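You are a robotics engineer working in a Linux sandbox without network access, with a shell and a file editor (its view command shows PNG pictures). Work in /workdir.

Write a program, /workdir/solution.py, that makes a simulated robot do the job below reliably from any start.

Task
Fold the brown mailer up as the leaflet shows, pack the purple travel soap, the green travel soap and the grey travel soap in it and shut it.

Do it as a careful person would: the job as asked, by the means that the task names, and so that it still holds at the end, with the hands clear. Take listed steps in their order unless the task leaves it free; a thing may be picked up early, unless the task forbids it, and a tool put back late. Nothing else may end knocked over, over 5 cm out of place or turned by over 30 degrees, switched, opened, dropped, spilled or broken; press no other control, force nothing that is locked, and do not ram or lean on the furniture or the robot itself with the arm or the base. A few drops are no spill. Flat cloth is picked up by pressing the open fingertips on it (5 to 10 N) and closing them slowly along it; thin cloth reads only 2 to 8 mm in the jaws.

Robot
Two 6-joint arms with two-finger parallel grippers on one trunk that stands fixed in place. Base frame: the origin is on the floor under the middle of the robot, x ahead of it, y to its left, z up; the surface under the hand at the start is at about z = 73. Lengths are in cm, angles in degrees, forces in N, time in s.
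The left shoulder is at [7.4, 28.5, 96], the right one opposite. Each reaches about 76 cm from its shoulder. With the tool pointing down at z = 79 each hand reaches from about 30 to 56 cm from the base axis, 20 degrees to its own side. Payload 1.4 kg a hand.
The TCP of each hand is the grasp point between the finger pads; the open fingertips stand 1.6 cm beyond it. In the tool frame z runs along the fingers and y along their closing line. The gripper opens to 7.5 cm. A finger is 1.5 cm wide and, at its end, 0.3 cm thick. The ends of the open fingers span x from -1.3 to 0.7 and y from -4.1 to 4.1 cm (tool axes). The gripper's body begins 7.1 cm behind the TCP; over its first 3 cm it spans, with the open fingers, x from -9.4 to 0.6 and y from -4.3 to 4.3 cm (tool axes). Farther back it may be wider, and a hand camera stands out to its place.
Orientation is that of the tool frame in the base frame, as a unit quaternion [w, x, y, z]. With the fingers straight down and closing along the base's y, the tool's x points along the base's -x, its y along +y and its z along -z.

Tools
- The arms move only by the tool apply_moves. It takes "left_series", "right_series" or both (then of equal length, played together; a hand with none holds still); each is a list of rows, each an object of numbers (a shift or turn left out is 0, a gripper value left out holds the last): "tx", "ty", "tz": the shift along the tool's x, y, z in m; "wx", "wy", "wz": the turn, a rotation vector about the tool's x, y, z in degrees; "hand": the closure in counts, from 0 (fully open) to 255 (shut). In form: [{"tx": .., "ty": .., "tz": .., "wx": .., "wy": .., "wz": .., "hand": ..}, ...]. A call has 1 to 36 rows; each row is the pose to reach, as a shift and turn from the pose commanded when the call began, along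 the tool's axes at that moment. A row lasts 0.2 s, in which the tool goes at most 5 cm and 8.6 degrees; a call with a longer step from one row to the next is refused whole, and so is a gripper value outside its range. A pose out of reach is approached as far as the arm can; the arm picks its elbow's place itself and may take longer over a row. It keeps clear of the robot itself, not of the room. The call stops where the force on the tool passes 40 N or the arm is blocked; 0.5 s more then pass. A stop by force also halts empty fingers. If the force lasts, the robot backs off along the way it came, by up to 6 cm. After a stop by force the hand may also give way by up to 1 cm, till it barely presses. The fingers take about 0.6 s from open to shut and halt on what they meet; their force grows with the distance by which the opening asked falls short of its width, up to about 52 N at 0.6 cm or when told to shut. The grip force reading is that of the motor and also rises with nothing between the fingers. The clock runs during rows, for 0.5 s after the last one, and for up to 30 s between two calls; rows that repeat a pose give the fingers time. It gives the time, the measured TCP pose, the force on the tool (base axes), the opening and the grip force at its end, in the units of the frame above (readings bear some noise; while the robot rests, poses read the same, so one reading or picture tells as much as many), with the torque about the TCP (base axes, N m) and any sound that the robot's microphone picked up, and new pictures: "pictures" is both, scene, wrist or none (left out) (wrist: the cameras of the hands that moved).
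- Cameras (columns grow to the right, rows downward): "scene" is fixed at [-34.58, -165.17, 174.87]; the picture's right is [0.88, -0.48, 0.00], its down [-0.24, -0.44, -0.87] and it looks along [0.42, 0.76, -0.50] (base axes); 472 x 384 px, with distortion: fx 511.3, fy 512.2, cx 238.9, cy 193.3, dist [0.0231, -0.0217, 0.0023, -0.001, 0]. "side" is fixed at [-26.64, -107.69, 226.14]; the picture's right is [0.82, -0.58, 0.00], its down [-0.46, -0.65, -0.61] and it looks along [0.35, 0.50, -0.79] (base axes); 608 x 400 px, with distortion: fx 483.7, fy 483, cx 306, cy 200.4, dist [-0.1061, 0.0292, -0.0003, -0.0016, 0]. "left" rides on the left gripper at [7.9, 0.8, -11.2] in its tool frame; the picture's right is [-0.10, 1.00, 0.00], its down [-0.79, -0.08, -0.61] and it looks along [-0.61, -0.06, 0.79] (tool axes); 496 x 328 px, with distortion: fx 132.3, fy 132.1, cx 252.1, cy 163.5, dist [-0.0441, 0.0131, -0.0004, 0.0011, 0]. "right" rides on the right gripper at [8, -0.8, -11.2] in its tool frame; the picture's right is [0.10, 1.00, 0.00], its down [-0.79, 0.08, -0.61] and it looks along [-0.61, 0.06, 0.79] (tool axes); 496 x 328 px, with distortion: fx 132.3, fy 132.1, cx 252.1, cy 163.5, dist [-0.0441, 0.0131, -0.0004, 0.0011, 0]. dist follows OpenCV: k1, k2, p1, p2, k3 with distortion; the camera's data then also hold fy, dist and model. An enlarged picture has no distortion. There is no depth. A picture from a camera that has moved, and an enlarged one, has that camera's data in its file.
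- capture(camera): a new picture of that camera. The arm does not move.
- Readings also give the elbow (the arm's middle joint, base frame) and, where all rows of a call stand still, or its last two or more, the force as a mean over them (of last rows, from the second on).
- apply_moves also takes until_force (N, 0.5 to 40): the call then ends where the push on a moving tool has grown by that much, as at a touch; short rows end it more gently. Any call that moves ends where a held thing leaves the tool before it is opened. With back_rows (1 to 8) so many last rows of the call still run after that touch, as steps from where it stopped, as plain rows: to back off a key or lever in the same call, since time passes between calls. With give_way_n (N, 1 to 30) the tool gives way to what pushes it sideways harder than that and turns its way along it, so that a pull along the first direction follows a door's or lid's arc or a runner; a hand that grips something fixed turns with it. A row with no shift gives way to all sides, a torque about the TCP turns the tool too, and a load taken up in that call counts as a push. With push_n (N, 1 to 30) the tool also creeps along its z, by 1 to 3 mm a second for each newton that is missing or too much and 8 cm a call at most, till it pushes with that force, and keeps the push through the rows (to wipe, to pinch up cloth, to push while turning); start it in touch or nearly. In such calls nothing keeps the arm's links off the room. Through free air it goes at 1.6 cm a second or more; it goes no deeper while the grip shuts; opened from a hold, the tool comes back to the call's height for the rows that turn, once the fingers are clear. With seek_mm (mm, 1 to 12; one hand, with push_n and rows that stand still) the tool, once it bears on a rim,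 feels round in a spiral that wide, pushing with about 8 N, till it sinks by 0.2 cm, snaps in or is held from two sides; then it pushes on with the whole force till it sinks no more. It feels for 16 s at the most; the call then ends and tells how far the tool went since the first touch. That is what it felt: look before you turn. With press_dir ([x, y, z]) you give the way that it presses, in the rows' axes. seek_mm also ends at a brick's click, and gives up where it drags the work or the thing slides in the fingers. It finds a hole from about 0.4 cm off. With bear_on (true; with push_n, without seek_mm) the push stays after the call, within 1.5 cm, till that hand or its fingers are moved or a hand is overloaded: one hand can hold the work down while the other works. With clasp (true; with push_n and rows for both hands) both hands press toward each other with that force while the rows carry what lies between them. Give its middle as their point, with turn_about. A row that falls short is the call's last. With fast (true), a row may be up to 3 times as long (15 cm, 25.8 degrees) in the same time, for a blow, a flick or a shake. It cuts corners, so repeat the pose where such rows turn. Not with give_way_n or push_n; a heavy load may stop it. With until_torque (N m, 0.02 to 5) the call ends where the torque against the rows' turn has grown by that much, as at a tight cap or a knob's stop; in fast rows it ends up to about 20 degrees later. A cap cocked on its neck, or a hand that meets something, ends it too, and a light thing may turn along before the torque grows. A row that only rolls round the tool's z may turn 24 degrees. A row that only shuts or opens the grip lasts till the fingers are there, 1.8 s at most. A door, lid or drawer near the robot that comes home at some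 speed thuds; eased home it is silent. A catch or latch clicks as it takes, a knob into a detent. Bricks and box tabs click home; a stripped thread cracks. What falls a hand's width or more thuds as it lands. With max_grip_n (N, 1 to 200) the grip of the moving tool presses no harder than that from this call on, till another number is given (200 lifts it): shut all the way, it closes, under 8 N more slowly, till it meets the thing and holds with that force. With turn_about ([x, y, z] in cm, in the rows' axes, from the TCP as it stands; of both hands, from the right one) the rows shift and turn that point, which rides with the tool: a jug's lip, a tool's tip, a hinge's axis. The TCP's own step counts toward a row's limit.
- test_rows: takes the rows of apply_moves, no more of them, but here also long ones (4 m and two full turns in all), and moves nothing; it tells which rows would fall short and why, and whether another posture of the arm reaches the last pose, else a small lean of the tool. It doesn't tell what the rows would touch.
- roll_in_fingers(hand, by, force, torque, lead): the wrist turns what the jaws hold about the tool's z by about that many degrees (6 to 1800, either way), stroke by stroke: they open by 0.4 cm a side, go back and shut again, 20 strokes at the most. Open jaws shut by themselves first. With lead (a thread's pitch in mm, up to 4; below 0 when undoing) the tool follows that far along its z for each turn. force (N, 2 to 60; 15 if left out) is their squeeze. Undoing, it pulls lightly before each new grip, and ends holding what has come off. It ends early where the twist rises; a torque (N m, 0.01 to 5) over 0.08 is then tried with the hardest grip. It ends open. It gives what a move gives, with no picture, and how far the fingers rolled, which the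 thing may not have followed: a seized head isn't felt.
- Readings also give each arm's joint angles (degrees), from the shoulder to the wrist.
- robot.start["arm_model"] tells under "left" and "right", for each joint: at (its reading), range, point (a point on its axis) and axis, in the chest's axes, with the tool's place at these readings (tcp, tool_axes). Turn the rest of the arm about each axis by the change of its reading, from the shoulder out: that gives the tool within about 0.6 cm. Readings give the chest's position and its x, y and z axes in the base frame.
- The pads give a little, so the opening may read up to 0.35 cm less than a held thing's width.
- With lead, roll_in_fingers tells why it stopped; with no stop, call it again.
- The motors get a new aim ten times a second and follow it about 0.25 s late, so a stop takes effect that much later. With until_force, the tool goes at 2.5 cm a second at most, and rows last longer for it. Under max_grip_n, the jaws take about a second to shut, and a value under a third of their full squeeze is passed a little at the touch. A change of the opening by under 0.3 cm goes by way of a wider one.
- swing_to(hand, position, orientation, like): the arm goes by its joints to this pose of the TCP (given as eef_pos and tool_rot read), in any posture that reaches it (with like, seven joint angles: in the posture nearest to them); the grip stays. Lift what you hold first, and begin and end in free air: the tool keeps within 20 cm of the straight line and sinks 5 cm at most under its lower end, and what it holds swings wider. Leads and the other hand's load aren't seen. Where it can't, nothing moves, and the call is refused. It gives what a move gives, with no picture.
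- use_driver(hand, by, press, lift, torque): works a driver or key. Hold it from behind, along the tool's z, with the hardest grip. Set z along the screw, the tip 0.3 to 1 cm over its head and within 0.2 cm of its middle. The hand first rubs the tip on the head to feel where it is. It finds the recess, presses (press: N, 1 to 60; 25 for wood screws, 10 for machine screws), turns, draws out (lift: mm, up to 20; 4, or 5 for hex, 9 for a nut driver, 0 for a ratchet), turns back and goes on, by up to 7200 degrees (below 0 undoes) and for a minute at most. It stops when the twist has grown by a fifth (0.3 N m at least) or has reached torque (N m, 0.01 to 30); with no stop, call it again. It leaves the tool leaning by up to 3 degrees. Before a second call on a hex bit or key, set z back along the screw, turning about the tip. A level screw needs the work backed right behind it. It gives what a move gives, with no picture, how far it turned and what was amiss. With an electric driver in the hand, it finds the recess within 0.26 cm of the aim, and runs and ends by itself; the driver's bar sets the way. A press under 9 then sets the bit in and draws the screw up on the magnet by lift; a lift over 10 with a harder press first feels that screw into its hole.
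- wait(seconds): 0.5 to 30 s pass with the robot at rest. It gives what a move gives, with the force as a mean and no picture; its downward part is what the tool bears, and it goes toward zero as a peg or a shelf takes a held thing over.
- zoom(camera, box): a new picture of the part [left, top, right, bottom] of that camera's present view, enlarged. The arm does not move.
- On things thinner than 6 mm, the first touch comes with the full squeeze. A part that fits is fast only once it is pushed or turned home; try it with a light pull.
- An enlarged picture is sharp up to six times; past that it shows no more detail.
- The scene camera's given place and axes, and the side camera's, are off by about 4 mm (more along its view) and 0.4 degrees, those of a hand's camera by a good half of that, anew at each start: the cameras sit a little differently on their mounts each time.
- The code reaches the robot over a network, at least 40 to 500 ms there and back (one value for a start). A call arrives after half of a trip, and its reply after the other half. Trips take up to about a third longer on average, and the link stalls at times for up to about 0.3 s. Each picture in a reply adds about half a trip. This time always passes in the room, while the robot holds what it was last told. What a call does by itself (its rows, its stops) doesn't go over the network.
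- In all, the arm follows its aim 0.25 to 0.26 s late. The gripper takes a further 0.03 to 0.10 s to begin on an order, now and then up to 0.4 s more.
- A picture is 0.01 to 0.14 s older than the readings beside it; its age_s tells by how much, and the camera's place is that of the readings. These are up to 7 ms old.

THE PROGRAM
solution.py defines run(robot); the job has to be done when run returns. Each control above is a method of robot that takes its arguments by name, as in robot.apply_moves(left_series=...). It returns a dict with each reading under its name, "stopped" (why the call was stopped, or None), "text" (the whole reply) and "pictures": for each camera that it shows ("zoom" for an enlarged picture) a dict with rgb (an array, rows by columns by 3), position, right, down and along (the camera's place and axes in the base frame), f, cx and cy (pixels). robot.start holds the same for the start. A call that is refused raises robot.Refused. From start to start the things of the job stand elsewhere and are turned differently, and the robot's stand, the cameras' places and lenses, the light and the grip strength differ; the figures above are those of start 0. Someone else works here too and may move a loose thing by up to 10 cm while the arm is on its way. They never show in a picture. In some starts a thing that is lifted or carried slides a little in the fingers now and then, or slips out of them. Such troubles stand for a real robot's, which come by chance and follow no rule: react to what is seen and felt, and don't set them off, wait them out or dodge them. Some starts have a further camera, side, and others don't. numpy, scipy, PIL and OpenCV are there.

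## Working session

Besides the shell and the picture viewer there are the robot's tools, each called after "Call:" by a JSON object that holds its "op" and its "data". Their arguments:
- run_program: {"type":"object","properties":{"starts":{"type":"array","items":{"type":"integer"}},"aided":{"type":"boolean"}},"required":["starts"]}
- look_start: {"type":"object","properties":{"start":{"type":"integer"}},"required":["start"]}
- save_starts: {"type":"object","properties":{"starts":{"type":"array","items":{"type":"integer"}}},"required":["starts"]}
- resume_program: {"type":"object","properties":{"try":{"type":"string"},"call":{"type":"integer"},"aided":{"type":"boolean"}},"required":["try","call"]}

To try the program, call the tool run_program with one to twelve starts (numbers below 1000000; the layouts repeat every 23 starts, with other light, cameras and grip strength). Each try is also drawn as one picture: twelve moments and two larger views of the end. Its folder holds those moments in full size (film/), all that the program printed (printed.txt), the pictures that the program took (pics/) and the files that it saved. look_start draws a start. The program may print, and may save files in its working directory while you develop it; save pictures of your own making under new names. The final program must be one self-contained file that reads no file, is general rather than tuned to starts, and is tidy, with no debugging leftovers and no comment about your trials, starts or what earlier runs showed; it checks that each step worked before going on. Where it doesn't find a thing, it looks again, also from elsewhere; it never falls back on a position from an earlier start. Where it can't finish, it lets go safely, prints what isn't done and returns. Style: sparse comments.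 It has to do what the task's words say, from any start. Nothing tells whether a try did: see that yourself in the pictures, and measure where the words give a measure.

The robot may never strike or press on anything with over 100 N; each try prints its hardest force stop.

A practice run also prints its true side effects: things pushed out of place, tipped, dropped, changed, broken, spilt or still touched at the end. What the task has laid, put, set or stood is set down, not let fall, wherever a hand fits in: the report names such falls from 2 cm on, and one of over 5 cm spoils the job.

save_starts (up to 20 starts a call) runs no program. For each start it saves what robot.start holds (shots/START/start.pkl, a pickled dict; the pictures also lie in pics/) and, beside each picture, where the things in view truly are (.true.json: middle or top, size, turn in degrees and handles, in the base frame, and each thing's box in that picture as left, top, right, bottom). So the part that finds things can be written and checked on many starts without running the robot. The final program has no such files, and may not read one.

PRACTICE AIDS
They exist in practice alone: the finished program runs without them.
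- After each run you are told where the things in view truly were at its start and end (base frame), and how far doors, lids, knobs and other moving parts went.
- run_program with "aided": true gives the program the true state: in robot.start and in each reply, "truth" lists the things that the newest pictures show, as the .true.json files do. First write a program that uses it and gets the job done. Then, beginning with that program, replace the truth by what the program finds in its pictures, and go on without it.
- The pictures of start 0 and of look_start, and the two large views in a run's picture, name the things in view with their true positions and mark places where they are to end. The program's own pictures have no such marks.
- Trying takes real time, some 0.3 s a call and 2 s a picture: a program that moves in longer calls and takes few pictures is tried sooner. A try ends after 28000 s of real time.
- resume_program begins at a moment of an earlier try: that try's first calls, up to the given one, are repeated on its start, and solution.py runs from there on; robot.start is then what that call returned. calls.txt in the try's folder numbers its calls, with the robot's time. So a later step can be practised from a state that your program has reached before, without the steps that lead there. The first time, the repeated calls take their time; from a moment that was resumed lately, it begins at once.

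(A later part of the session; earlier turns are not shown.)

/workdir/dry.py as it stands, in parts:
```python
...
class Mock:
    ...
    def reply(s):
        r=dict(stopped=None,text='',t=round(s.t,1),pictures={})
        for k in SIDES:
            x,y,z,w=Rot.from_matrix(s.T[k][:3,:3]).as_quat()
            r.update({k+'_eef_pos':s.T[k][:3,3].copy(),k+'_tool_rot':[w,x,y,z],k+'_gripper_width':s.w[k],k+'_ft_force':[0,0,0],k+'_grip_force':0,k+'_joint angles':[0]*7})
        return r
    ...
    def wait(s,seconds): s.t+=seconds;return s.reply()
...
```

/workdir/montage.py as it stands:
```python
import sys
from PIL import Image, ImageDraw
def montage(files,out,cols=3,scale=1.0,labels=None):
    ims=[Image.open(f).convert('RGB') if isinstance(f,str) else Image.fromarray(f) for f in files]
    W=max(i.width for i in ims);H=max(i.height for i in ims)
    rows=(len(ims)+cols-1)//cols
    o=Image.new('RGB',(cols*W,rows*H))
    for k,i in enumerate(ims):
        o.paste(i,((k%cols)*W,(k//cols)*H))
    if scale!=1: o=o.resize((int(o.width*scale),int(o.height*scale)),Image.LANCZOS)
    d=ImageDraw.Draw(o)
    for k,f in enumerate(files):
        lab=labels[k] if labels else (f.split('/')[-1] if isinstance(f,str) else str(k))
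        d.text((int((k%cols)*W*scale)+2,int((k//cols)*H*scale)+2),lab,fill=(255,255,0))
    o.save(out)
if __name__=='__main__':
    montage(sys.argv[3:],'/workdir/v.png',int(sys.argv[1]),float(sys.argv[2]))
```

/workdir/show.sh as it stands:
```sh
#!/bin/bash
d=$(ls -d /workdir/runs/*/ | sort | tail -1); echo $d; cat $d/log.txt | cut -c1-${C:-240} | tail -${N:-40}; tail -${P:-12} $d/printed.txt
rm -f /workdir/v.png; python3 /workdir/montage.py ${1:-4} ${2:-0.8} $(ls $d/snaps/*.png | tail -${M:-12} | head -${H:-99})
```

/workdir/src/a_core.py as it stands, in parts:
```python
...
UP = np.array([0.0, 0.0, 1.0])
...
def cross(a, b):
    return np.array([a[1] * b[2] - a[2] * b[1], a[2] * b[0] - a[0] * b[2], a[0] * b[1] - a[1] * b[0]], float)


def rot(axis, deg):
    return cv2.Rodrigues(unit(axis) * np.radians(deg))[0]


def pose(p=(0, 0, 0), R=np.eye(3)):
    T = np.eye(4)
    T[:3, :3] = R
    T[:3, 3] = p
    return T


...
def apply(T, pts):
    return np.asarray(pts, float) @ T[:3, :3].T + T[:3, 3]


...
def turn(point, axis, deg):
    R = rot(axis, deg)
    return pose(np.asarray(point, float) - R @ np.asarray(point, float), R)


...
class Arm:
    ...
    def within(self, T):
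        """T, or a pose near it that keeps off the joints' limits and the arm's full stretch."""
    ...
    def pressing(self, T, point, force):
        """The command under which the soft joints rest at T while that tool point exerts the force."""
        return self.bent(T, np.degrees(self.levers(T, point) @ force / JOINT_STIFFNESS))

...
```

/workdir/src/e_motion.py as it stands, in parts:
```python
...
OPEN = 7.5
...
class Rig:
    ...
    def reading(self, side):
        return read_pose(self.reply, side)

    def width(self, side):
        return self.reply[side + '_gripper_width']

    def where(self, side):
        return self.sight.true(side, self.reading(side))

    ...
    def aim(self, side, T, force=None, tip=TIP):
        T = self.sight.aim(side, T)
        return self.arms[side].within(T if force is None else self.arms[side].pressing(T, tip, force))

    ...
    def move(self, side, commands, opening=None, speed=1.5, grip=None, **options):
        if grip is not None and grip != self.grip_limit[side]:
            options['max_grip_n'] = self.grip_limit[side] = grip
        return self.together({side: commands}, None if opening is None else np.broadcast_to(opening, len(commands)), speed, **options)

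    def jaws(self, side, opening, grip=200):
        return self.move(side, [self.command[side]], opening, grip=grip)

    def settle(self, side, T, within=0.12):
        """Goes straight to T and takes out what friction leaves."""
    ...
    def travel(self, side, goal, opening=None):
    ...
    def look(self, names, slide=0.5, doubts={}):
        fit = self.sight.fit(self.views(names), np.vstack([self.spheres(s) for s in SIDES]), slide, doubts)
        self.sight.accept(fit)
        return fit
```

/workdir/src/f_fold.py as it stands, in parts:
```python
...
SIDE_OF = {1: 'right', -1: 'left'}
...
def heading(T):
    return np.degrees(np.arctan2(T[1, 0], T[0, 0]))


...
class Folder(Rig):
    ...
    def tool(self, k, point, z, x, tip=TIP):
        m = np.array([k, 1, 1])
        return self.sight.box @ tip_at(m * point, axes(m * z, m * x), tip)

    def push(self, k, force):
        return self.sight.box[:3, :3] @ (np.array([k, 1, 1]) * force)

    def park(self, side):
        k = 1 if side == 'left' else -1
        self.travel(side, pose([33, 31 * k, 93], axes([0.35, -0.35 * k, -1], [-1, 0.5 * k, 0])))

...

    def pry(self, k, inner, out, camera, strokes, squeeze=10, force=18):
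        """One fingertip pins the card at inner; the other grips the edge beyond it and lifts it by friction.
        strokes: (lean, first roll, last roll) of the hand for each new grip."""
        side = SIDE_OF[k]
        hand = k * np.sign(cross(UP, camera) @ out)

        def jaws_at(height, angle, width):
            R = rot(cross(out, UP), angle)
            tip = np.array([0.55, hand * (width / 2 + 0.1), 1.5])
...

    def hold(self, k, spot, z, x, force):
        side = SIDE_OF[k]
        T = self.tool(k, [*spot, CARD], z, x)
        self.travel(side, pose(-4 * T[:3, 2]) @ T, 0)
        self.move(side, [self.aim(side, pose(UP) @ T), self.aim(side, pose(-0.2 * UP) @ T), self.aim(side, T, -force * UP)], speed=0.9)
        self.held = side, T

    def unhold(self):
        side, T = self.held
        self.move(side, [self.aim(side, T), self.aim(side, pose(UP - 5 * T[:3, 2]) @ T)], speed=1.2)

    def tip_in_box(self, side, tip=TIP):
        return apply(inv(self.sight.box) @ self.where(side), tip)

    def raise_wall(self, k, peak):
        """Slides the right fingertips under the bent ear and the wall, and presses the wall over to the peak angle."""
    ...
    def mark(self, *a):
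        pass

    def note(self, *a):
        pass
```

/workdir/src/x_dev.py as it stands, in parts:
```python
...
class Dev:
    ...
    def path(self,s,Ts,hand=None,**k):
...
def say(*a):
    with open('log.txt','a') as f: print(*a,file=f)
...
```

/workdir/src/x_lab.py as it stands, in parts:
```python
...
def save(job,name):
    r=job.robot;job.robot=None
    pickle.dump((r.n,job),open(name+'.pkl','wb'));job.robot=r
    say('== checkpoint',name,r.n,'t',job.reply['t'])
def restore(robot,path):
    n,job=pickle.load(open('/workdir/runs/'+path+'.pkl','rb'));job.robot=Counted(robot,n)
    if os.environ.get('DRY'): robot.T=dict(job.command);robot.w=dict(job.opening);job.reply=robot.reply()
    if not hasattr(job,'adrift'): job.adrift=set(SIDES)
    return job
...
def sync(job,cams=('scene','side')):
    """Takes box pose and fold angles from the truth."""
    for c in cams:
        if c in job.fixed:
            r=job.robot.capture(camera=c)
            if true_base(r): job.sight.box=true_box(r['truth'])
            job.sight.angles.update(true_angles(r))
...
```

```bash
cd /workdir; cat > solution.py <<'E'
import sys
sys.path.insert(0,'/workdir/src')
from x_lab import *
import itertools
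def trial(self,k,inner,out,camera,lean,dip,squeeze,force,share):
        side = SIDE_OF[k];arm=self.arms[side]
        hand = k * np.sign(cross(UP, camera) @ out)
        def tip(width,share=0): return np.array([0.55 if lean else 0.15, hand * (width / 2 + 0.1)*(1-2*share), 1.5])
        def jaws_at(height, angle):
            R = rot(cross(out, UP), angle)
            return self.tool(k, [*inner, height], R @ (-UP - lean * np.array(camera)), R @ camera, tip(OPEN))
        def pressed(T,width,share,force): return arm.within(arm.pressing(T,tip(width,share),-force*UP))
        self.travel(side, jaws_at(4, dip), OPEN)
        self.look([side], 0.7)
        self.settle(side, jaws_at(1.3, dip))
        self.move(side, [pose(-1.0 * UP) @ self.command[side], pressed(self.aim(side,jaws_at(CARD,dip)),OPEN,0.5,force)], speed=0.45)
        tilts=[]
        for s in (0.5,0.5,share):
            tilts.append(round(np.degrees(np.arcsin(-hand*self.where(side)[2,1])),1))
            self.move(side,[pressed(self.reading(side),OPEN,s,force)])
        tilts.append(round(np.degrees(np.arcsin(-hand*self.where(side)[2,1])),1))
        p=self.tip_in_box(side,tip(OPEN));F=self.reply[side+'_ft_force']
        self.jaws(side, 5.6, grip=squeeze)
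        ws=[self.width(side)];g=self.reply[side+'_grip_force']
        T0=self.reading(side);pivot=apply(T0,tip(ws[0]));axis=cross(self.push(k,out),UP)
        def rolled(a): return turn(pivot,axis,a)@T0
        for stage in (np.linspace(1, 8, 4), np.linspace(14, 27, 3)):
            held = self.move(side, [pressed(rolled(a), ws[0], 0, force) for a in stage], speed=1.3) and self.width(side) > 5.9
            ws.append(self.width(side))
            if not held: break
        q=self.tip_in_box(side,tip(self.width(side)))
        self.move(side, [pressed(rolled(stage[-1]), ws[0],0, 5)], speed=0.8)
        self.jaws(side,OPEN)
        self.move(side, [rolled(stage[-1]),self.aim(side, jaws_at(2.5,10)),self.aim(side, jaws_at(4,-3))])
        say('lean',lean,'dip',dip,'S',squeeze,'P',force,share,'OK ' if held else 'no ',ws,'g',g,tilts,p.round(2),q.round(2),F,self.sight.box[:2,3].round(1),round(heading(self.sight.box)))
def run(robot):
    j=restore(robot,'041_start14/placed');S=j.sight
    for lean,share,dip,(sq,f) in itertools.product((0,0.4),(0.15,0.3),(-6,0.5),((7.5,18),(10,18))):
        trial(j,1,(11.8,5.1),[0,1,0],[1,0,0],lean,dip,sq,f,share)
E
python3 dry.py 14 | tail -3
```

```text
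robot time 286 cpu 4
```

Call:
{"op": "resume_program", "data": {"try": "041_start14", "call": 140, "aided": true}}

```text
start 14: the program ran to its end; ended at 523 s after 220 calls; force stops 0; side effects: none; picture: runs/042_start14/film.png
truly, at the start (base frame, cm): brown mailer middle [46.9, -2.9, 73.1], turned -85.0 degrees; travel soap middle [42.4, 25.9, 73.9], turned 11.0 degrees; brown mailer inside top [47.3, -2.8, 73.3], turned -85.0 degrees; travel soap middle [54.5, 37.3, 73.9], turned 102.0 degrees; travel soap middle [49.8, -45.8, 73.9], turned -98.0 degrees; brown mailer left front ear middle [36.9, 8.7, 73.1], turned to -0.0 degrees (shut 90.0, open 0.0); brown mailer left wall top middle [45.2, 15.0, 73.1], turned to 0.0 degrees (shut 90.0, open 0.0); brown mailer left inner wall middle [44.9, 19.0, 73.1], turned to 0.0 degrees (shut 90.0, open 0.0); brown mailer left outer wall middle [45.6, 11.1, 73.1], turned to -0.0 degrees (shut 90.0, open 0.0); brown mailer front wall middle [37.9, -3.7, 73.1], turned to -0.0 degrees (shut 90.0, open 0.0); brown mailer right front ear middle [39.1, -16.0, 73.1], turned to -0.0 degrees (shut 90.0, open 0.0); brown mailer left back ear middle [54.6, 10.3, 73.1], turned to 0.0 degrees (shut 90.0, open 0.0); brown mailer right outer wall middle [48.1, -16.8, 73.1], turned to -0.0 degrees (shut 90.0, open 0.0); brown mailer right wall top middle [48.5, -20.8, 73.1], turned to 0.0 degrees (shut 90.0, open 0.0); brown mailer right inner wall middle [48.8, -24.7, 73.1], turned to 0.0 degrees (shut 90.0, open 0.0); brown mailer back wall middle [55.9, -2.0, 73.1], turned to -0.0 degrees (shut 90.0, open 0.0)
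truly, at the end (base frame, cm): brown mailer middle [39.2, -4.6, 73.2], turned -93.0 degrees; travel soap middle [42.0, 46.9, 73.9], turned 11.0 degrees; brown mailer inside top [39.6, -4.7, 73.3], turned -93.0 degrees; travel soap middle [54.5, 37.3, 73.9], turned 102.0 degrees; travel soap middle [49.8, -45.8, 73.9], turned -98.0 degrees; brown mailer right back ear middle [47.4, -17.5, 73.2], turned to 0.1 degrees (shut 90.0, open 0.0); brown mailer right outer wall middle [38.4, -18.6, 73.1], turned to -0.0 degrees (shut 90.0, open 0.0); brown mailer right lid wing middle [56.4, -17.6, 73.2], turned to 0.1 degrees (shut 90.0, open 0.0); brown mailer right wall top middle [38.2, -22.6, 73.2], turned to 0.7 degrees (shut 90.0, open 0.0); brown mailer back wall middle [48.3, -5.2, 73.1], turned to -0.0 degrees (shut 90.0, open 0.0); brown mailer right inner wall middle [38.0, -26.5, 73.2], turned to 0.2 degrees (shut 90.0, open 0.0); brown mailer lid middle [57.1, -5.7, 73.2], turned to 0.1 degrees (shut 90.0, open 0.0); brown mailer right front ear middle [29.9, -16.5, 74.5], turned to 0.0 degrees (shut 90.0, open 0.0); brown mailer front wall middle [30.5, -4.1, 74.6], turned to 23.1 degrees (shut 90.0, open 0.0); brown mailer tuck flap middle [65.7, -6.2, 73.2], turned to -0.0 degrees (shut 90.0, open 0.0); brown mailer left inner wall middle [40.5, 17.0, 74.4], turned to 20.0 degrees (shut 90.0, open 0.0)
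truly, parts that move: brown mailer left front ear turns from 90 (shut) to 0 (open) degrees: -0 at the start, -0 to 0.1 on the way, 0.1 at the end; brown mailer left wall top turns from 90 (shut) to 0 (open) degrees: 0 at the start, -0.2 to 0.1 on the way, 0.1 at the end; brown mailer left inner wall turns from 90 (shut) to 0 (open) degrees: 0 at the start, 0 to 20.6 on the way, 20 at the end; brown mailer left outer wall turns from 90 (shut) to 0 (open) degrees: -0 at the start, -0 to -0 on the way, 0 at the end; brown mailer front wall turns from 90 (shut) to 0 (open) degrees: -0 at the start, -0 to 23.6 on the way, 23.1 at the end; brown mailer right front ear turns from 90 (shut) to 0 (open) degrees: -0 at the start, -0 to 0.1 on the way, 0 at the end; brown mailer left back ear turns from 90 (shut) to 0 (open) degrees: 0 at the start, 0 to 0.1 on the way, 0.1 at the end; brown mailer right outer wall turns from 90 (shut) to 0 (open) degrees: -0 at the start, -0 to 0.1 on the way, -0 at the end
```

```bash
cd /workdir; sed 's/np.float64//g' runs/042*/log.txt | cut -c1-190 | grep -v 'left the tool'
```

```text
lean 0 dip -6 S 7.5 P 18 0.15 no  [5.62, 5.66] g 0.0 [(-6.1), (-6.1), (-6.1), (-5.8)] [11.8   5.13  0.34] [11.68  6.84 -0.05] [-7.2, -2.5, 18.0] [40.  -5.4] -91
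lean 0 dip -6 S 10 P 18 0.15 no  [5.76, 5.66] g 0.1 [(-5.7), (-5.7), (-5.7), (-5.4)] [11.66  5.15  0.3 ] [11.54  6.83 -0.03] [-6.0, -0.8, 17.0] [39.8 -5.3] -92
lean 0 dip 0.5 S 7.5 P 18 0.15 no  [6.77, 5.71] g 6.4 [(-0.1), (-0.1), (-0.3), (-0.1)] [11.76  5.03 -0.02] [11.85  5.29  0.04] [2.7, 0.3, 17.4] [39.6 -5.1] -92
lean 0 dip 0.5 S 10 P 18 0.15 no  [5.83, 5.66] g 6.4 [(-0.1), (-0.2), (-0.2), (-0.2)] [11.7   4.93 -0.01] [11.7   5.55  0.02] [1.1, 0.7, 18.0] [39.6 -5.1] -92
lean 0 dip -6 S 7.5 P 18 0.3 no  [5.64, 5.66] g 0.0 [(-5.9), (-5.9), (-5.8), (-5.7)] [11.64  5.06  0.43] [11.5   6.71 -0.  ] [-4.4, -0.6, 16.8] [39.6 -5.2] -92
lean 0 dip -6 S 10 P 18 0.3 no  [5.59, 5.64] g 0.1 [(-5.5), (-5.4), (-5.5), (-5.4)] [11.72  5.24  0.29] [11.53  6.91 -0.03] [-6.6, -0.6, 17.3] [39.4 -5.1] -93
lean 0 dip 0.5 S 7.5 P 18 0.3 no  [6.94, 5.59] g 6.1 [(-0.5), (-0.6), (-0.5), (-0.5)] [11.76  4.73 -0.02] [11.83  5.11  0.02] [0.9, 0.9, 17.8] [39.2 -4.9] -93
lean 0 dip 0.5 S 10 P 18 0.3 no  [5.81, 5.78] g 0.1 [(-0.2), (-0.2), (-0.2), (-0.3)] [11.57  4.91 -0.01] [11.56  5.71 -0.  ] [2.9, 1.0, 17.8] [39.2 -4.8] -93
lean 0.4 dip -6 S 7.5 P 18 0.15 no  [6.07, 5.74] g 0.0 [(-5.9), (-5.6), (-5.6), (-5.0)] [12.24  5.03  0.27] [12.23  6.64 -0.06] [-6.9, -0.3, 17.7] [39.1 -4.9] -93
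lean 0.4 dip -6 S 10 P 18 0.15 no  [5.66, 5.57] g 5.2 [(-5.5), (-5.3), (-5.2), (-4.6)] [12.22  5.32  0.25] [12.02  6.81 -0.03] [-6.4, -1.2, 19.3] [39.1 -4.8] -94
lean 0.4 dip 0.5 S 7.5 P 18 0.15 no  [6.65, 5.71] g 5.2 [(-0.2), (-0.4), (-0.5), (-0.3)] [12.09  4.9  -0.04] [12.05  5.12 -0.02] [1.5, 0.4, 19.0] [39.  -4.8] -93
lean 0.4 dip 0.5 S 10 P 18 0.15 no  [5.78, 5.74] g 1.5 [(-0.1), (-0.5), (-0.3), (-0.2)] [11.94  4.92 -0.06] [12.01  5.4  -0.02] [0.0, -0.4, 17.9] [39.1 -4.8] -93
lean 0.4 dip -6 S 7.5 P 18 0.3 no  [5.69, 5.57] g 5.4 [(-5.0), (-5.0), (-5.1), (-4.6)] [11.96  5.36  0.24] [11.9   6.88 -0.06] [-3.9, -0.3, 19.2] [39.3 -4.9] -93
lean 0.4 dip -6 S 10 P 18 0.3 no  [5.57, 5.54] g 1.0 [(-5.9), (-5.9), (-5.9), (-5.7)] [12.11  5.    0.39] [12.01  6.77 -0.01] [-4.2, -0.3, 17.9] [39.3 -4.9] -93
lean 0.4 dip 0.5 S 7.5 P 18 0.3 no  [6.26, 5.74] g 4.6 [(-0.2), (-0.4), (-0.4), (-0.2)] [11.98  4.84 -0.06] [12.03  5.18 -0.03] [0.2, 0.6, 17.8] [39.1 -4.9] -93
lean 0.4 dip 0.5 S 10 P 18 0.3 no  [5.66, 5.57] g 4.8 [(0.1), (-0.0), (-0.1), (-0.0)] [11.95  4.9  -0.02] [12.    5.48  0.  ] [1.4, -0.6, 18.2] [39.1 -4.7] -93
```

```bash
cd /workdir; cat > solution.py <<'E'
import sys
sys.path.insert(0,'/workdir/src')
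from x_lab import *
import itertools
def trial(self,k,inner,out,camera,lean,bias,squeeze,force):
        side = SIDE_OF[k];arm=self.arms[side]
        hand = k * np.sign(cross(UP, camera) @ out)
        def tip(width,which=1): return np.array([0.55 if lean else 0.15, which*hand * (width / 2 + 0.1), 1.5])
        def jaws_at(height, angle, width=OPEN):
            R = rot(cross(out, UP), angle)
            return self.tool(k, [*inner, height], R @ (-UP - lean * np.array(camera)), R @ camera, tip(width))
        def pressed(height,angle,force,width=OPEN,which=1): return self.aim(side,jaws_at(height,angle,width),-force*UP,tip(width,which))
        self.travel(side, jaws_at(4, -6.5), OPEN)
        self.look([side], 0.7)
        self.settle(side, jaws_at(1.6, -6.5))
        self.move(side, [pose(-1.0 * UP) @ self.command[side], pressed(0.6,-6.5,12,which=-1)], speed=0.45)
        zo=self.tip_in_box(side,tip(OPEN,-1))[2]
        self.move(side, [pressed(0.05,0.5,12)], speed=0.6)
        zi=self.tip_in_box(side,tip(OPEN))[2]
        level=np.degrees((zo-zi)/7.7)
        self.move(side, [pressed(zi,level+bias,force,which=0.4)], speed=0.6)
        tilt=round(np.degrees(np.arcsin(-hand*self.where(side)[2,1])),1)
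        p=self.tip_in_box(side,tip(OPEN));F=self.reply[side+'_ft_force']
        self.jaws(side, 5.6, grip=squeeze)
        ws=[self.width(side)];g=self.reply[side+'_grip_force']
        for stage in (np.linspace(0, 6, 4), np.linspace(12, 25, 3)):
            held = self.move(side, [pressed(zi,a,force,ws[0]) for a in stage], speed=1.3) and self.width(side) > 5.9
            ws.append(self.width(side))
            if not held: break
        q=self.tip_in_box(side,tip(self.width(side)))
        self.move(side, [pressed(zi,stage[-1],5,ws[0])], speed=0.8)
        self.jaws(side,OPEN)
        self.move(side, [self.aim(side, jaws_at(h,a)) for h,a in ((CARD,stage[-1]),(2.5,10),(4,-3))])
        say('lean',lean,'bias',bias,'S',squeeze,'P',force,'OK ' if held else 'no ',ws,'g',g,round(zo,2),round(zi,2),round(level,1),tilt,p.round(2),q.round(2),F,self.sight.box[:2,3].round(1),round(heading(self.sight.box)))
def run(robot):
    j=restore(robot,'041_start14/placed');S=j.sight
    for lean,bias,(sq,f) in itertools.product((0,0.4),(-0.3,0.4,1.1,1.8),((7.5,15),(7.5,20))):
        trial(j,1,(11.8,5.1),[0,1,0],[1,0,0],lean,bias,sq,f)
    for lean,bias in itertools.product((0.3,0.6),(0,1)):
        trial(j,1,(18.15,0),[1,0,0],[0,-1,0],lean,bias,7.5,17)
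E
python3 dry.py 14 | tail -3
```

```text
robot time 311 cpu 4
```

Call:
{"op": "resume_program", "data": {"try": "041_start14", "call": 140, "aided": true}}

```text
start 14: the program ran to its end; ended at 682 s after 266 calls; force stops 0; side effects: none; picture: runs/043_start14/film.png
truly, at the start (base frame, cm): brown mailer middle [46.9, -2.9, 73.1], turned -85.0 degrees; travel soap middle [42.4, 25.9, 73.9], turned 11.0 degrees; brown mailer inside top [47.3, -2.8, 73.3], turned -85.0 degrees; travel soap middle [54.5, 37.3, 73.9], turned 102.0 degrees; travel soap middle [49.8, -45.8, 73.9], turned -98.0 degrees; brown mailer left front ear middle [36.9, 8.7, 73.1], turned to -0.0 degrees (shut 90.0, open 0.0); brown mailer left wall top middle [45.2, 15.0, 73.1], turned to 0.0 degrees (shut 90.0, open 0.0); brown mailer left inner wall middle [44.9, 19.0, 73.1], turned to 0.0 degrees (shut 90.0, open 0.0); brown mailer left outer wall middle [45.6, 11.1, 73.1], turned to -0.0 degrees (shut 90.0, open 0.0); brown mailer front wall middle [37.9, -3.7, 73.1], turned to -0.0 degrees (shut 90.0, open 0.0); brown mailer right front ear middle [39.1, -16.0, 73.1], turned to -0.0 degrees (shut 90.0, open 0.0); brown mailer left back ear middle [54.6, 10.3, 73.1], turned to 0.0 degrees (shut 90.0, open 0.0); brown mailer right outer wall middle [48.1, -16.8, 73.1], turned to -0.0 degrees (shut 90.0, open 0.0); brown mailer right wall top middle [48.5, -20.8, 73.1], turned to 0.0 degrees (shut 90.0, open 0.0); brown mailer right inner wall middle [48.8, -24.7, 73.1], turned to 0.0 degrees (shut 90.0, open 0.0); brown mailer back wall middle [55.9, -2.0, 73.1], turned to -0.0 degrees (shut 90.0, open 0.0)
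truly, at the end (base frame, cm): brown mailer middle [42.2, -4.9, 74.8], turned -104.0 degrees; travel soap middle [42.0, 46.9, 73.9], turned 11.0 degrees; brown mailer inside top [42.6, -5.0, 74.8], turned -104.0 degrees; travel soap middle [54.5, 37.3, 73.9], turned 102.0 degrees; travel soap middle [49.8, -45.8, 73.9], turned -98.0 degrees; brown mailer right inner wall middle [37.2, -26.1, 75.6], turned to 14.3 degrees (shut 90.0, open 0.0); brown mailer right wall top middle [37.9, -22.3, 74.8], turned to -1.0 degrees (shut 90.0, open 0.0); brown mailer right outer wall middle [38.8, -18.5, 74.8], turned to 0.1 degrees (shut 90.0, open 0.0); brown mailer right back ear middle [47.6, -19.0, 73.2], turned to 1.2 degrees (shut 90.0, open 0.0); brown mailer right front ear middle [31.6, -15.1, 78.7], turned to 0.0 degrees (shut 90.0, open 0.0); brown mailer right lid wing middle [56.5, -20.6, 73.2], turned to -0.1 degrees (shut 90.0, open 0.0); brown mailer back wall middle [50.7, -7.0, 73.2], turned to 17.3 degrees (shut 90.0, open 0.0); brown mailer front wall middle [34.5, -3.0, 78.8], turned to 22.7 degrees (shut 90.0, open 0.0); brown mailer left front ear middle [37.5, 9.0, 78.7], turned to 0.0 degrees (shut 90.0, open 0.0); brown mailer left inner wall middle [47.7, 16.1, 76.0], turned to 19.8 degrees (shut 90.0, open 0.0); brown mailer lid middle [59.4, -9.1, 73.2], turned to 0.2 degrees (shut 90.0, open 0.0)
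truly, parts that move: brown mailer left front ear turns from 90 (shut) to 0 (open) degrees: -0 at the start, -0 to 0.1 on the way, 0 at the end; brown mailer left wall top turns from 90 (shut) to 0 (open) degrees: 0 at the start, 0 to 0.1 on the way, 0.1 at the end; brown mailer left inner wall turns from 90 (shut) to 0 (open) degrees: 0 at the start, 0 to 20 on the way, 19.8 at the end; brown mailer left outer wall turns from 90 (shut) to 0 (open) degrees: -0 at the start, -0 to -0 on the way, 0 at the end; brown mailer front wall turns from 90 (shut) to 0 (open) degrees: -0 at the start, -0 to 23.4 on the way, 22.7 at the end; brown mailer right front ear turns from 90 (shut) to 0 (open) degrees: -0 at the start, -0 to 0.1 on the way, 0 at the end; brown mailer left back ear turns from 90 (shut) to 0 (open) degrees: 0 at the start, 0 to 0.1 on the way, 0 at the end; brown mailer right outer wall turns from 90 (shut) to 0 (open) degrees: -0 at the start, -0.1 to 0.9 on the way, 0.1 at the end
```

```bash
cd /workdir; sed 's/np.float64//g' runs/043*/log.txt | cut -c1-190 | grep -v 'left the tool'
```

```text
lean 0 bias -0.3 S 7.5 P 15 no  [7.1, 7.08, 5.62] g 8.1 -0.38 -0.02 -2.7 -2.5 [11.79  5.21 -0.06] [11.7   5.46  0.15] [-0.6, -0.7, 13.9] [40.  -5.4] -91
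lean 0 bias -0.3 S 7.5 P 20 OK  [6.84, 6.48, 6.48] g 4.4 -0.68 -0.3 -2.8 -2.7 [11.6   5.04 -0.39] [11.51  5.41 -0.13] [-5.7, -1.5, 19.7] [40.4 -5.6] -91
lean 0 bias 0.4 S 7.5 P 15 OK  [6.67, 6.65, 6.6] g 9.7 -0.53 -0.12 -3.0 -2.6 [11.72  4.96 -0.21] [11.55  5.26  0.03] [-3.9, -0.4, 14.6] [40.2 -5.6] -91
lean 0 bias 0.4 S 7.5 P 20 OK  [7.25, 6.55, 6.55] g 5.9 -0.5 -0.09 -3.1 -2.7 [11.71  4.92 -0.2 ] [11.58  5.3  -0.05] [-3.0, -0.5, 18.9] [40.1 -5.6] -91
lean 0 bias 1.1 S 7.5 P 15 OK  [7.1, 7.08, 6.77] g 6.4 -0.45 -0.03 -3.1 -1.9 [11.76  4.94 -0.13] [11.72  4.94  0.08] [0.6, -0.1, 14.2] [40.1 -5.5] -91
lean 0 bias 1.1 S 7.5 P 20 OK  [7.3, 6.96, 6.86] g 4.6 -0.54 -0.09 -3.3 -2.4 [11.74  4.94 -0.26] [11.7   4.91 -0.03] [-1.8, 0.0, 18.9] [39.9 -5.5] -91
lean 0 bias 1.8 S 7.5 P 15 OK  [7.13, 7.1, 6.74] g 9.7 -0.53 -0.12 -3.0 -1.4 [11.71  4.97 -0.23] [11.63  4.99 -0.01] [-0.4, 0.5, 14.3] [40.  -5.3] -93
lean 0 bias 1.8 S 7.5 P 20 OK  [6.55, 6.53, 6.5] g 5.4 -0.5 -0.08 -3.1 -1.3 [11.84  4.99 -0.21] [11.7   5.09 -0.02] [0.0, 0.2, 19.7] [40.1 -5.2] -93
lean 0.4 bias -0.3 S 7.5 P 15 OK  [6.41, 6.41, 6.41] g 6.6 -0.41 -0.03 -2.8 -2.9 [12.14  5.02 -0.02] [11.97  5.43  0.09] [-5.7, -0.6, 15.3] [40. -5.] -94
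lean 0.4 bias -0.3 S 7.5 P 20 OK  [6.53, 6.5, 6.43] g 5.7 -0.39 0.0 -2.9 -2.7 [12.08  5.08 -0.06] [12.06  5.15 -0.1 ] [-3.9, 0.0, 19.6] [40.3 -4.9] -94
lean 0.4 bias 0.4 S 7.5 P 15 OK  [6.84, 6.82, 6.53] g 7.2 -0.37 -0.02 -2.6 -2.3 [12.04  5.09 -0.1 ] [12.03  5.22  0.05] [-2.7, -0.2, 13.6] [40.5 -5. ] -94
lean 0.4 bias 0.4 S 7.5 P 20 OK  [7.06, 6.72, 6.62] g 5.7 -0.39 0.01 -2.9 -2.5 [12.03  4.95 -0.14] [12.05  4.75 -0.11] [-3.2, 0.3, 18.8] [40.9 -4.8] -96
lean 0.4 bias 1.1 S 7.5 P 15 OK  [7.03, 7.01, 6.55] g 7.8 -0.35 0.02 -2.7 -1.8 [11.97  4.95 -0.06] [11.93  5.11  0.1 ] [-0.3, -0.1, 14.1] [40.9 -4.8] -96
lean 0.4 bias 1.1 S 7.5 P 20 OK  [7.03, 6.98, 6.7] g 7.0 -0.33 0.05 -2.8 -1.9 [12.07  4.99 -0.09] [12.22  4.55 -0.07] [0.0, -0.3, 19.2] [41.  -4.7] -97
lean 0.4 bias 1.8 S 7.5 P 15 OK  [7.03, 7.01, 6.7] g 7.1 -0.38 0.03 -3.0 -1.5 [11.95  4.81 -0.08] [11.97  4.92  0.11] [-2.1, -1.8, 15.3] [41.3 -4.6] -99
lean 0.4 bias 1.8 S 7.5 P 20 OK  [6.96, 6.62, 6.55] g 4.8 -0.36 -0.01 -2.6 -1.1 [11.98  4.97 -0.09] [12.21  4.7  -0.09] [0.4, -0.7, 18.9] [41.5 -4.4] -101
lean 0.3 bias 0 S 7.5 P 17 no  [7.3, 7.27, 5.62] g 5.4 -0.03 0.14 -1.3 -1.1 [18.26  0.01  0.12] [18.56  0.12  0.22] [0.3, -0.7, 16.8] [43.  -4.6] -101
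lean 0.3 bias 1 S 7.5 P 17 OK  [7.25, 7.22, 7.18] g 9.8 0.01 0.19 -1.4 -0.2 [18.23 -0.29  0.14] [17.98 -0.2   0.21] [-1.8, -1.6, 16.7] [43.  -4.9] -101
lean 0.6 bias 0 S 7.5 P 17 OK  [6.72, 6.72, 6.72] g 5.5 -0.08 0.14 -1.6 -1.2 [18.35 -0.24  0.06] [18.46 -0.11  0.35] [-0.4, 1.5, 18.0] [43.5 -5.2] -98
lean 0.6 bias 1 S 7.5 P 17 OK  [7.08, 7.06, 6.98] g 6.9 -0.01 0.18 -1.4 -0.6 [18.21 -0.16  0.09] [18.04  0.02  0.27] [0.0, -1.3, 13.8] [43.6 -5.4] -98
```

```bash
cd /workdir; python3 - <<'E'
s=open('src/f_fold.py').read()
a=s.index("    def pry(");b=s.index("    def hold(")
s=s[:a]+'''    def pry(self, k, inner, out, camera, strokes, bias=1.0, force=18):
        """One fingertip pins the card at inner; the other grips the edge beyond it and lifts it by friction.
        strokes: (lean, last roll) of the hand for each new grip."""
        side = SIDE_OF[k]
        hand = k * np.sign(cross(UP, camera) @ out)

        def tip(width, which=1.0):
            return np.array([0.55 if lean else 0.15, which * hand * (width / 2 + 0.1), 1.5])

        def jaws_at(height, angle, width=OPEN):
            R = rot(cross(out, UP), angle)
            return self.tool(k, [*inner, height], R @ (-UP - lean * np.array(camera)), R @ camera, tip(width))

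        def pressed(height, angle, force, width=OPEN, which=1.0):
            return self.aim(side, jaws_at(height, angle, width), -force * UP, tip(width, which))

        lean = strokes[0][0]
        self.travel(side, jaws_at(4, -6.5), OPEN)
        self.look([side], 0.7)
        self.settle(side, jaws_at(1.6, -6.5))
        self.move(side, [pose(-UP) @ self.command[side], pressed(0.6, -6.5, 12, which=-1)], speed=0.45)
        table = self.tip_in_box(side, tip(OPEN, -1))[2]
        self.move(side, [pressed(0.05, 0.5, 12)], speed=0.6)
        card = self.tip_in_box(side, tip(OPEN))[2]
        level = np.clip(np.degrees((table - card) / 7.7), -4.5, -1) + bias
        for lean, last in strokes:
            self.move(side, [pressed(card, level, force, which=0.4)], speed=0.8)
            self.jaws(side, 5.6, grip=7.5)
            width = self.width(side)
            self.move(side, [pressed(card, a, force, width) for a in np.r_[0:6:2, np.linspace(10, last, 7)]], speed=1.3)
            held = self.width(side) > 5.9
            self.note('pry', level, width, self.width(side), self.tip_in_box(side, tip(self.width(side))).round(2))
            self.mark('rolled')
            if held and last > 60:
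                self.wait(10)
            self.move(side, [pressed(card, last, 6, self.width(side))], speed=0.8)
            self.jaws(side, OPEN)
        self.move(side, [self.aim(side, jaws_at(h, a)) for h, a in ((CARD, last), (2.5, last - 5))])
        self.move(side, [pose(5 * UP - 3 * self.command[side][:3, 2]) @ self.command[side]])
        self.mark('up')
        return held

'''+s[b:]
s=s.replace("self.aim(side, T, -force * UP)], speed=0.9)\n        self.held","self.aim(side, T, -force * UP)], speed=0.5)\n        self.held")
open('src/f_fold.py','w').write(s)
E
cat > solution.py <<'E'
import sys
sys.path.insert(0,'/workdir/src')
from x_lab import *
def run(robot):
    j=restore(robot,'041_start14/placed');S=j.sight
    j.pry(1,(18.15,0),[1,0,0],[0,-1,0],[(0.5,50)]);S.angles['innerR']=20
    j.park('right');j.look(['scene','side','left','right'],1,{'innerR':5})
    save(j,'pried3')
    j.pry(1,(11.8,5.1),[0,1,0],[1,0,0],[(0.2,38),(0.4,68)])
    j.park('right');sync(j);say({k:round(v) for k,v in S.angles.items()})
    save(j,'pried4')
    j.hold(-1,(2,-3),[-0.6,0.7,-1],[1,-0.3,0],12)
    j.raise_wall(1,148)
    j.unhold();j.mark('done')
    save(j,'back_up')
E
python3 dry.py 14
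```

```text
== checkpoint pried3 160 t 21.7
   ! 176 apply_moves None ['MARGIN right 1.0 [ 25.  69. 144. -87.  91. -79.]']
   ! 177 apply_moves None ['MARGIN right 1.0 [ 25.  69. 144. -87.  91. -79.]']
   ! 178 apply_moves None ['MARGIN right 0.5 [ 25.  62. 147. -88.  91. -80.]']
== checkpoint pried4 183 t 57.8
== checkpoint back_up 205 t 103.0
robot time 103 cpu 2
```

Call:
{"op": "resume_program", "data": {"try": "041_start14", "call": 140, "aided": true}}

```text
start 14: the program ran to its end; ended at 336 s after 69 calls; force stops 0; side effects: none; picture: runs/044_start14/film.png
truly, at the start (base frame, cm): brown mailer middle [46.9, -2.9, 73.1], turned -85.0 degrees; travel soap middle [42.4, 25.9, 73.9], turned 11.0 degrees; brown mailer inside top [47.3, -2.8, 73.3], turned -85.0 degrees; travel soap middle [54.5, 37.3, 73.9], turned 102.0 degrees; travel soap middle [49.8, -45.8, 73.9], turned -98.0 degrees; brown mailer left front ear middle [36.9, 8.7, 73.1], turned to -0.0 degrees (shut 90.0, open 0.0); brown mailer left wall top middle [45.2, 15.0, 73.1], turned to 0.0 degrees (shut 90.0, open 0.0); brown mailer left inner wall middle [44.9, 19.0, 73.1], turned to 0.0 degrees (shut 90.0, open 0.0); brown mailer left outer wall middle [45.6, 11.1, 73.1], turned to -0.0 degrees (shut 90.0, open 0.0); brown mailer front wall middle [37.9, -3.7, 73.1], turned to -0.0 degrees (shut 90.0, open 0.0); brown mailer right front ear middle [39.1, -16.0, 73.1], turned to -0.0 degrees (shut 90.0, open 0.0); brown mailer left back ear middle [54.6, 10.3, 73.1], turned to 0.0 degrees (shut 90.0, open 0.0); brown mailer right outer wall middle [48.1, -16.8, 73.1], turned to -0.0 degrees (shut 90.0, open 0.0); brown mailer right wall top middle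 [48.5, -20.8, 73.1], turned to 0.0 degrees (shut 90.0, open 0.0); brown mailer right inner wall middle [48.8, -24.7, 73.1], turned to 0.0 degrees (shut 90.0, open 0.0); brown mailer back wall middle [55.9, -2.0, 73.1], turned to -0.0 degrees (shut 90.0, open 0.0)
truly, at the end (base frame, cm): brown mailer middle [40.3, -5.6, 73.6], turned -91.0 degrees; travel soap middle [42.0, 46.9, 73.9], turned 11.0 degrees; brown mailer inside top [40.7, -5.6, 73.8], turned -91.0 degrees; travel soap middle [54.5, 37.3, 73.9], turned 102.0 degrees; travel soap middle [49.8, -45.8, 73.9], turned -98.0 degrees; brown mailer front wall middle [31.7, -5.4, 75.9], turned to 23.3 degrees (shut 90.0, open 0.0); brown mailer left front ear middle [32.1, 6.9, 75.8], turned to 0.0 degrees (shut 90.0, open 0.0); brown mailer right back ear middle [48.9, -18.2, 73.2], turned to 0.0 degrees (shut 90.0, open 0.0); brown mailer right inner wall middle [39.9, -27.3, 74.8], turned to 18.1 degrees (shut 90.0, open 0.0); brown mailer right wall top middle [39.9, -23.6, 73.6], turned to 0.3 degrees (shut 90.0, open 0.0); brown mailer left outer wall middle [40.6, 8.4, 73.6], turned to 0.0 degrees (shut 90.0, open 0.0); brown mailer right outer wall middle [40.0, -19.6, 73.6], turned to 0.0 degrees (shut 90.0, open 0.0); brown mailer right lid wing middle [57.9, -17.9, 73.2], turned to 0.1 degrees (shut 90.0, open 0.0); brown mailer left wall top middle [40.7, 12.4, 73.6], turned to 0.0 degrees (shut 90.0, open 0.0); brown mailer back wall middle [49.3, -5.8, 73.2], turned to 5.5 degrees (shut 90.0, open 0.0); brown mailer left back ear middle [49.5, 6.6, 73.2], turned to 0.1 degrees (shut 90.0, open 0.0)
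truly, parts that move: brown mailer left front ear turns from 90 (shut) to 0 (open) degrees: -0 at the start, -0 to 0.1 on the way, 0 at the end; brown mailer left wall top turns from 90 (shut) to 0 (open) degrees: 0 at the start, 0 to 0.1 on the way, 0 at the end; brown mailer left inner wall turns from 90 (shut) to 0 (open) degrees: 0 at the start, 0 to 20 on the way, 20 at the end; brown mailer left outer wall turns from 90 (shut) to 0 (open) degrees: -0 at the start, -0 to -0 on the way, 0 at the end; brown mailer front wall turns from 90 (shut) to 0 (open) degrees: -0 at the start, -0 to 23.4 on the way, 23.3 at the end; brown mailer right front ear turns from 90 (shut) to 0 (open) degrees: -0 at the start, -0 to 0.1 on the way, 0.1 at the end; brown mailer left back ear turns from 90 (shut) to 0 (open) degrees: 0 at the start, 0 to 0.1 on the way, 0.1 at the end; brown mailer right outer wall turns from 90 (shut) to 0 (open) degrees: -0 at the start, -0 to 0.1 on the way, 0 at the end
```

```bash
cd /workdir; N=70 M=12 C=200 ./show.sh 4 0.7
```

```text
/workdir/runs/044_start14/
      pry -0.5111969470705133 7.08 5.4 [18.17 -0.28  0.1 ]
# 153 rolled ([40.0, -5.4], 73.2, -91.0, 0) {'topR': -1, 'innerR': 18, 'front': 23, 'innerL': 20}
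# 158 up ([40.0, -5.5], 73.2, -91.0, 0) {'innerR': 18, 'topR': -1, 'front': 23, 'innerL': 20}
== checkpoint pried3 163 t 235.9
      pry -1.738445513800439 7.08 5.52 [12.    4.96  0.17]
# 173 rolled ([40.1, -5.5], 73.2, -91.0, 0) {'innerR': 18, 'front': 23}
      pry -1.738445513800439 7.01 5.86 [12.22  4.79 -0.23]
# 179 rolled ([40.0, -5.5], 73.2, -91.0, 0) {'innerR': 18, 'back': 5, 'front': 23, 'innerL': 20}
# 184 up ([40.0, -5.4], 73.6, -92.0, 5) {'innerR': 18, 'back': 5, 'front': 23, 'innerL': 20}
{'front': 23, 'back': -1, 'lid': 0, 'tuck': -1, 'outerR': 0, 'topR': 0, 'innerR': 18, 'ear_fR': 0, 'ear_bR': 0, 'wingR': 0, 'outerL': 0, 'topL': 0, 'innerL': 20, 'ear_fL': 0, 'ear_bL': 0, 'wingL': 0}
== checkpoint pried4 187 t 286.6
# 192 touch ([40.3, -5.7], 73.1, -91.0, 0) {'front': 23, 'innerR': 18, 'back': 5}
      tip [15.63 10.42  4.52] F [-0.4 -0.2  0.3] w 0.0
# 194 under ([40.3, -5.7], 73.1, -91.0, 0) {'front': 23, 'back': 5}
      tip [ 7.64 12.09  1.09] F [-0.8  0.2 -0.7] w 0.0
# 196 60 ([40.3, -5.7], 73.1, -91.0, 0) {'front': 23, 'back': 5, 'innerR': 18}
      tip [6.84 8.19 4.29] F [-0.4 -0.1 -0.5] w 0.0
# 198 90 ([40.3, -5.7], 73.1, -91.0, 0) {'front': 23, 'back': 5, 'innerR': 18}
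      tip [6.47 4.82 5.66] F [-0.5 -0.4 -0.8] w 0.0
# 200 120 ([40.3, -5.7], 73.1, -91.0, 0) {'front': 23, 'back': 5, 'innerR': 18}
      tip [6.84 1.57 4.24] F [-0.  -0.1 -0.2] w 0.0
      reached 156.49477841263078
# 202 peak ([40.3, -5.7], 73.1, -91.0, 0) {'front': 23, 'back': 5, 'innerR': 18}
      tip [7.03 0.28 3.03] F [ 0.   0.1 -0.3] w 0.0
# 204 held ([40.3, -5.7], 73.1, -91.0, 0) {'front': 23, 'back': 5, 'innerR': 18}
      tip [7.02 0.25 3.04] F [ 0.1  0.1 -0.2] w 0.0
# 207 free ([40.3, -5.7], 73.1, -91.0, 0) {'front': 23, 'innerR': 18, 'back': 5}
# 209 done ([40.3, -5.6], 73.6, -91.0, 5) {'front': 23, 'innerR': 18, 'back': 6}
== checkpoint back_up 209 t 336.1
```

View /workdir/v.png

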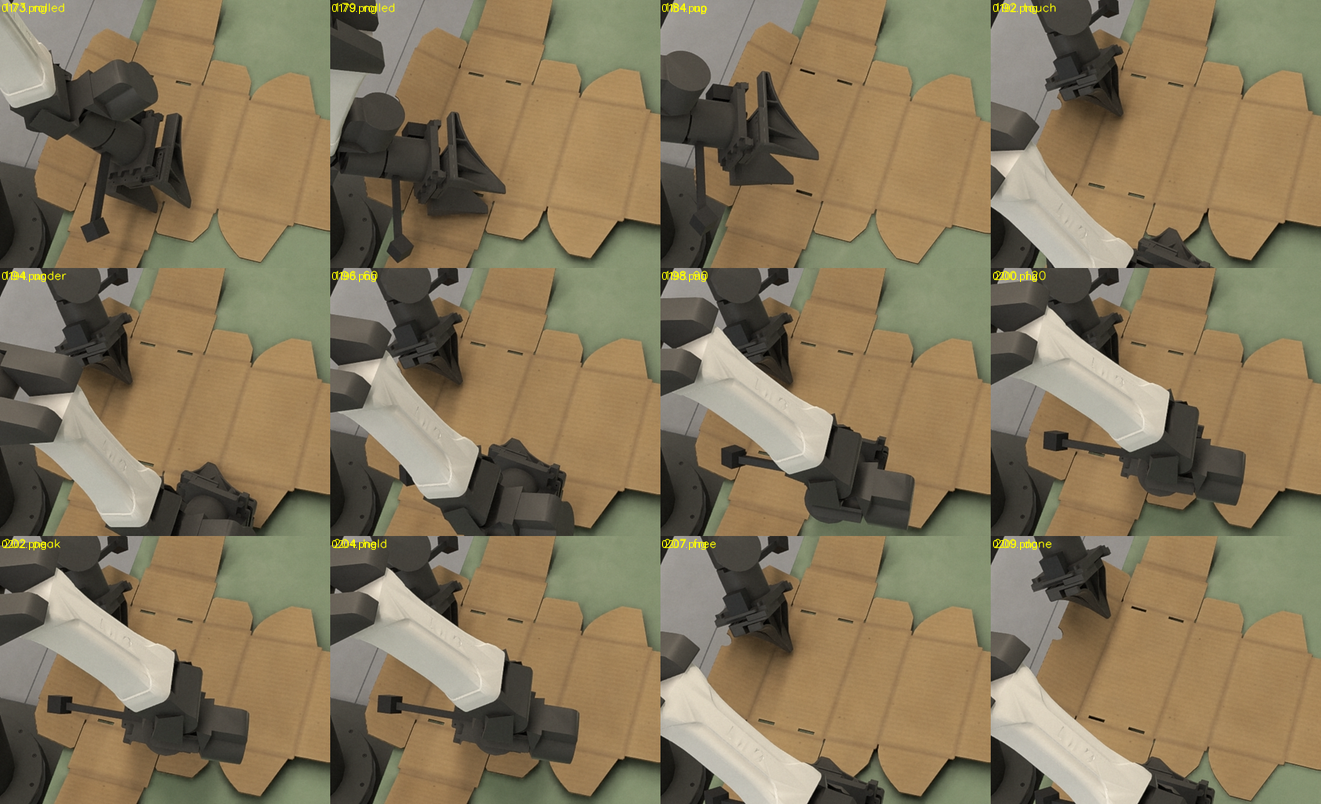

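```bash
cd /workdir; python3 - <<'E'
s=open('src/f_fold.py').read()
s=s.replace('''    def pry(self, k, inner, out, camera, strokes, bias=1.0, force=18):
        """One fingertip pins the card at inner; the other grips the edge beyond it and lifts it by friction.
        strokes: (lean, last roll) of the hand for each new grip."""''','''    def pry(self, k, inner, out, camera, lean, rolls, squeeze, bias=0.5, force=20):
        """One fingertip pins the card at inner; the other grips the edge beyond it and lifts it by friction.
        rolls: how far the hand rolls in each new grip."""''').replace("        lean = strokes[0][0]\n","")
a=s.index("        for lean, last in strokes:");b=s.index("        self.move(side, [self.aim(side, jaws_at(h, a)) for h, a in ((CARD, last)")
s=s[:a]+'''        rolls = list(rolls)
        for _ in range(len(rolls) + 2):
            last = rolls[0]
            self.move(side, [pressed(card, level, force, which=0.4)], speed=0.8)
            self.jaws(side, 5.4, grip=squeeze)
            width = self.width(side)
            self.move(side, [pressed(card, a, force, width) for a in np.r_[0:6:2, np.linspace(10, last, 7)]], speed=1.3)
            self.note('pry', level, width, self.width(side), self.tip_in_box(side, tip(self.width(side))).round(2), self.reply[side + '_ft_force'])
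            self.mark('rolled')
            if self.width(side) > 5.7 and not self.reply['stopped']:
                rolls.pop(0)
                if last > 55:
                    self.wait(10)
            self.move(side, [pressed(card, last, 12, self.width(side))], speed=0.8)
            self.jaws(side, OPEN)
            if not rolls:
                break
'''+s[b:]
s=s.replace("        self.mark('up')\n        return held","        self.mark('up')\n        return not rolls")
open('src/f_fold.py','w').write(s)
E
cat > solution.py <<'E'
import sys
sys.path.insert(0,'/workdir/src')
from x_lab import *
def run(robot):
    j=restore(robot,'044_start14/pried3');S=j.sight
    j.pry(1,(11.8,5.1),[0,1,0],[1,0,0],0.2,(45,60),13)
    j.park('right');sync(j);say({k:round(v) for k,v in S.angles.items()})
    save(j,'pried4')
    if j.robot.truth.get('back',0)<35 and not os.environ.get('DRY'): return
    j.hold(-1,(2,-3),[-0.6,0.7,-1],[1,-0.3,0],12)
    j.raise_wall(1,148)
    j.unhold();j.mark('done')
    save(j,'back_up')
E
python3 dry.py 14
```

```text
== checkpoint pried4 198 t 53.3
== checkpoint back_up 220 t 98.3
robot time 98 cpu 1
```

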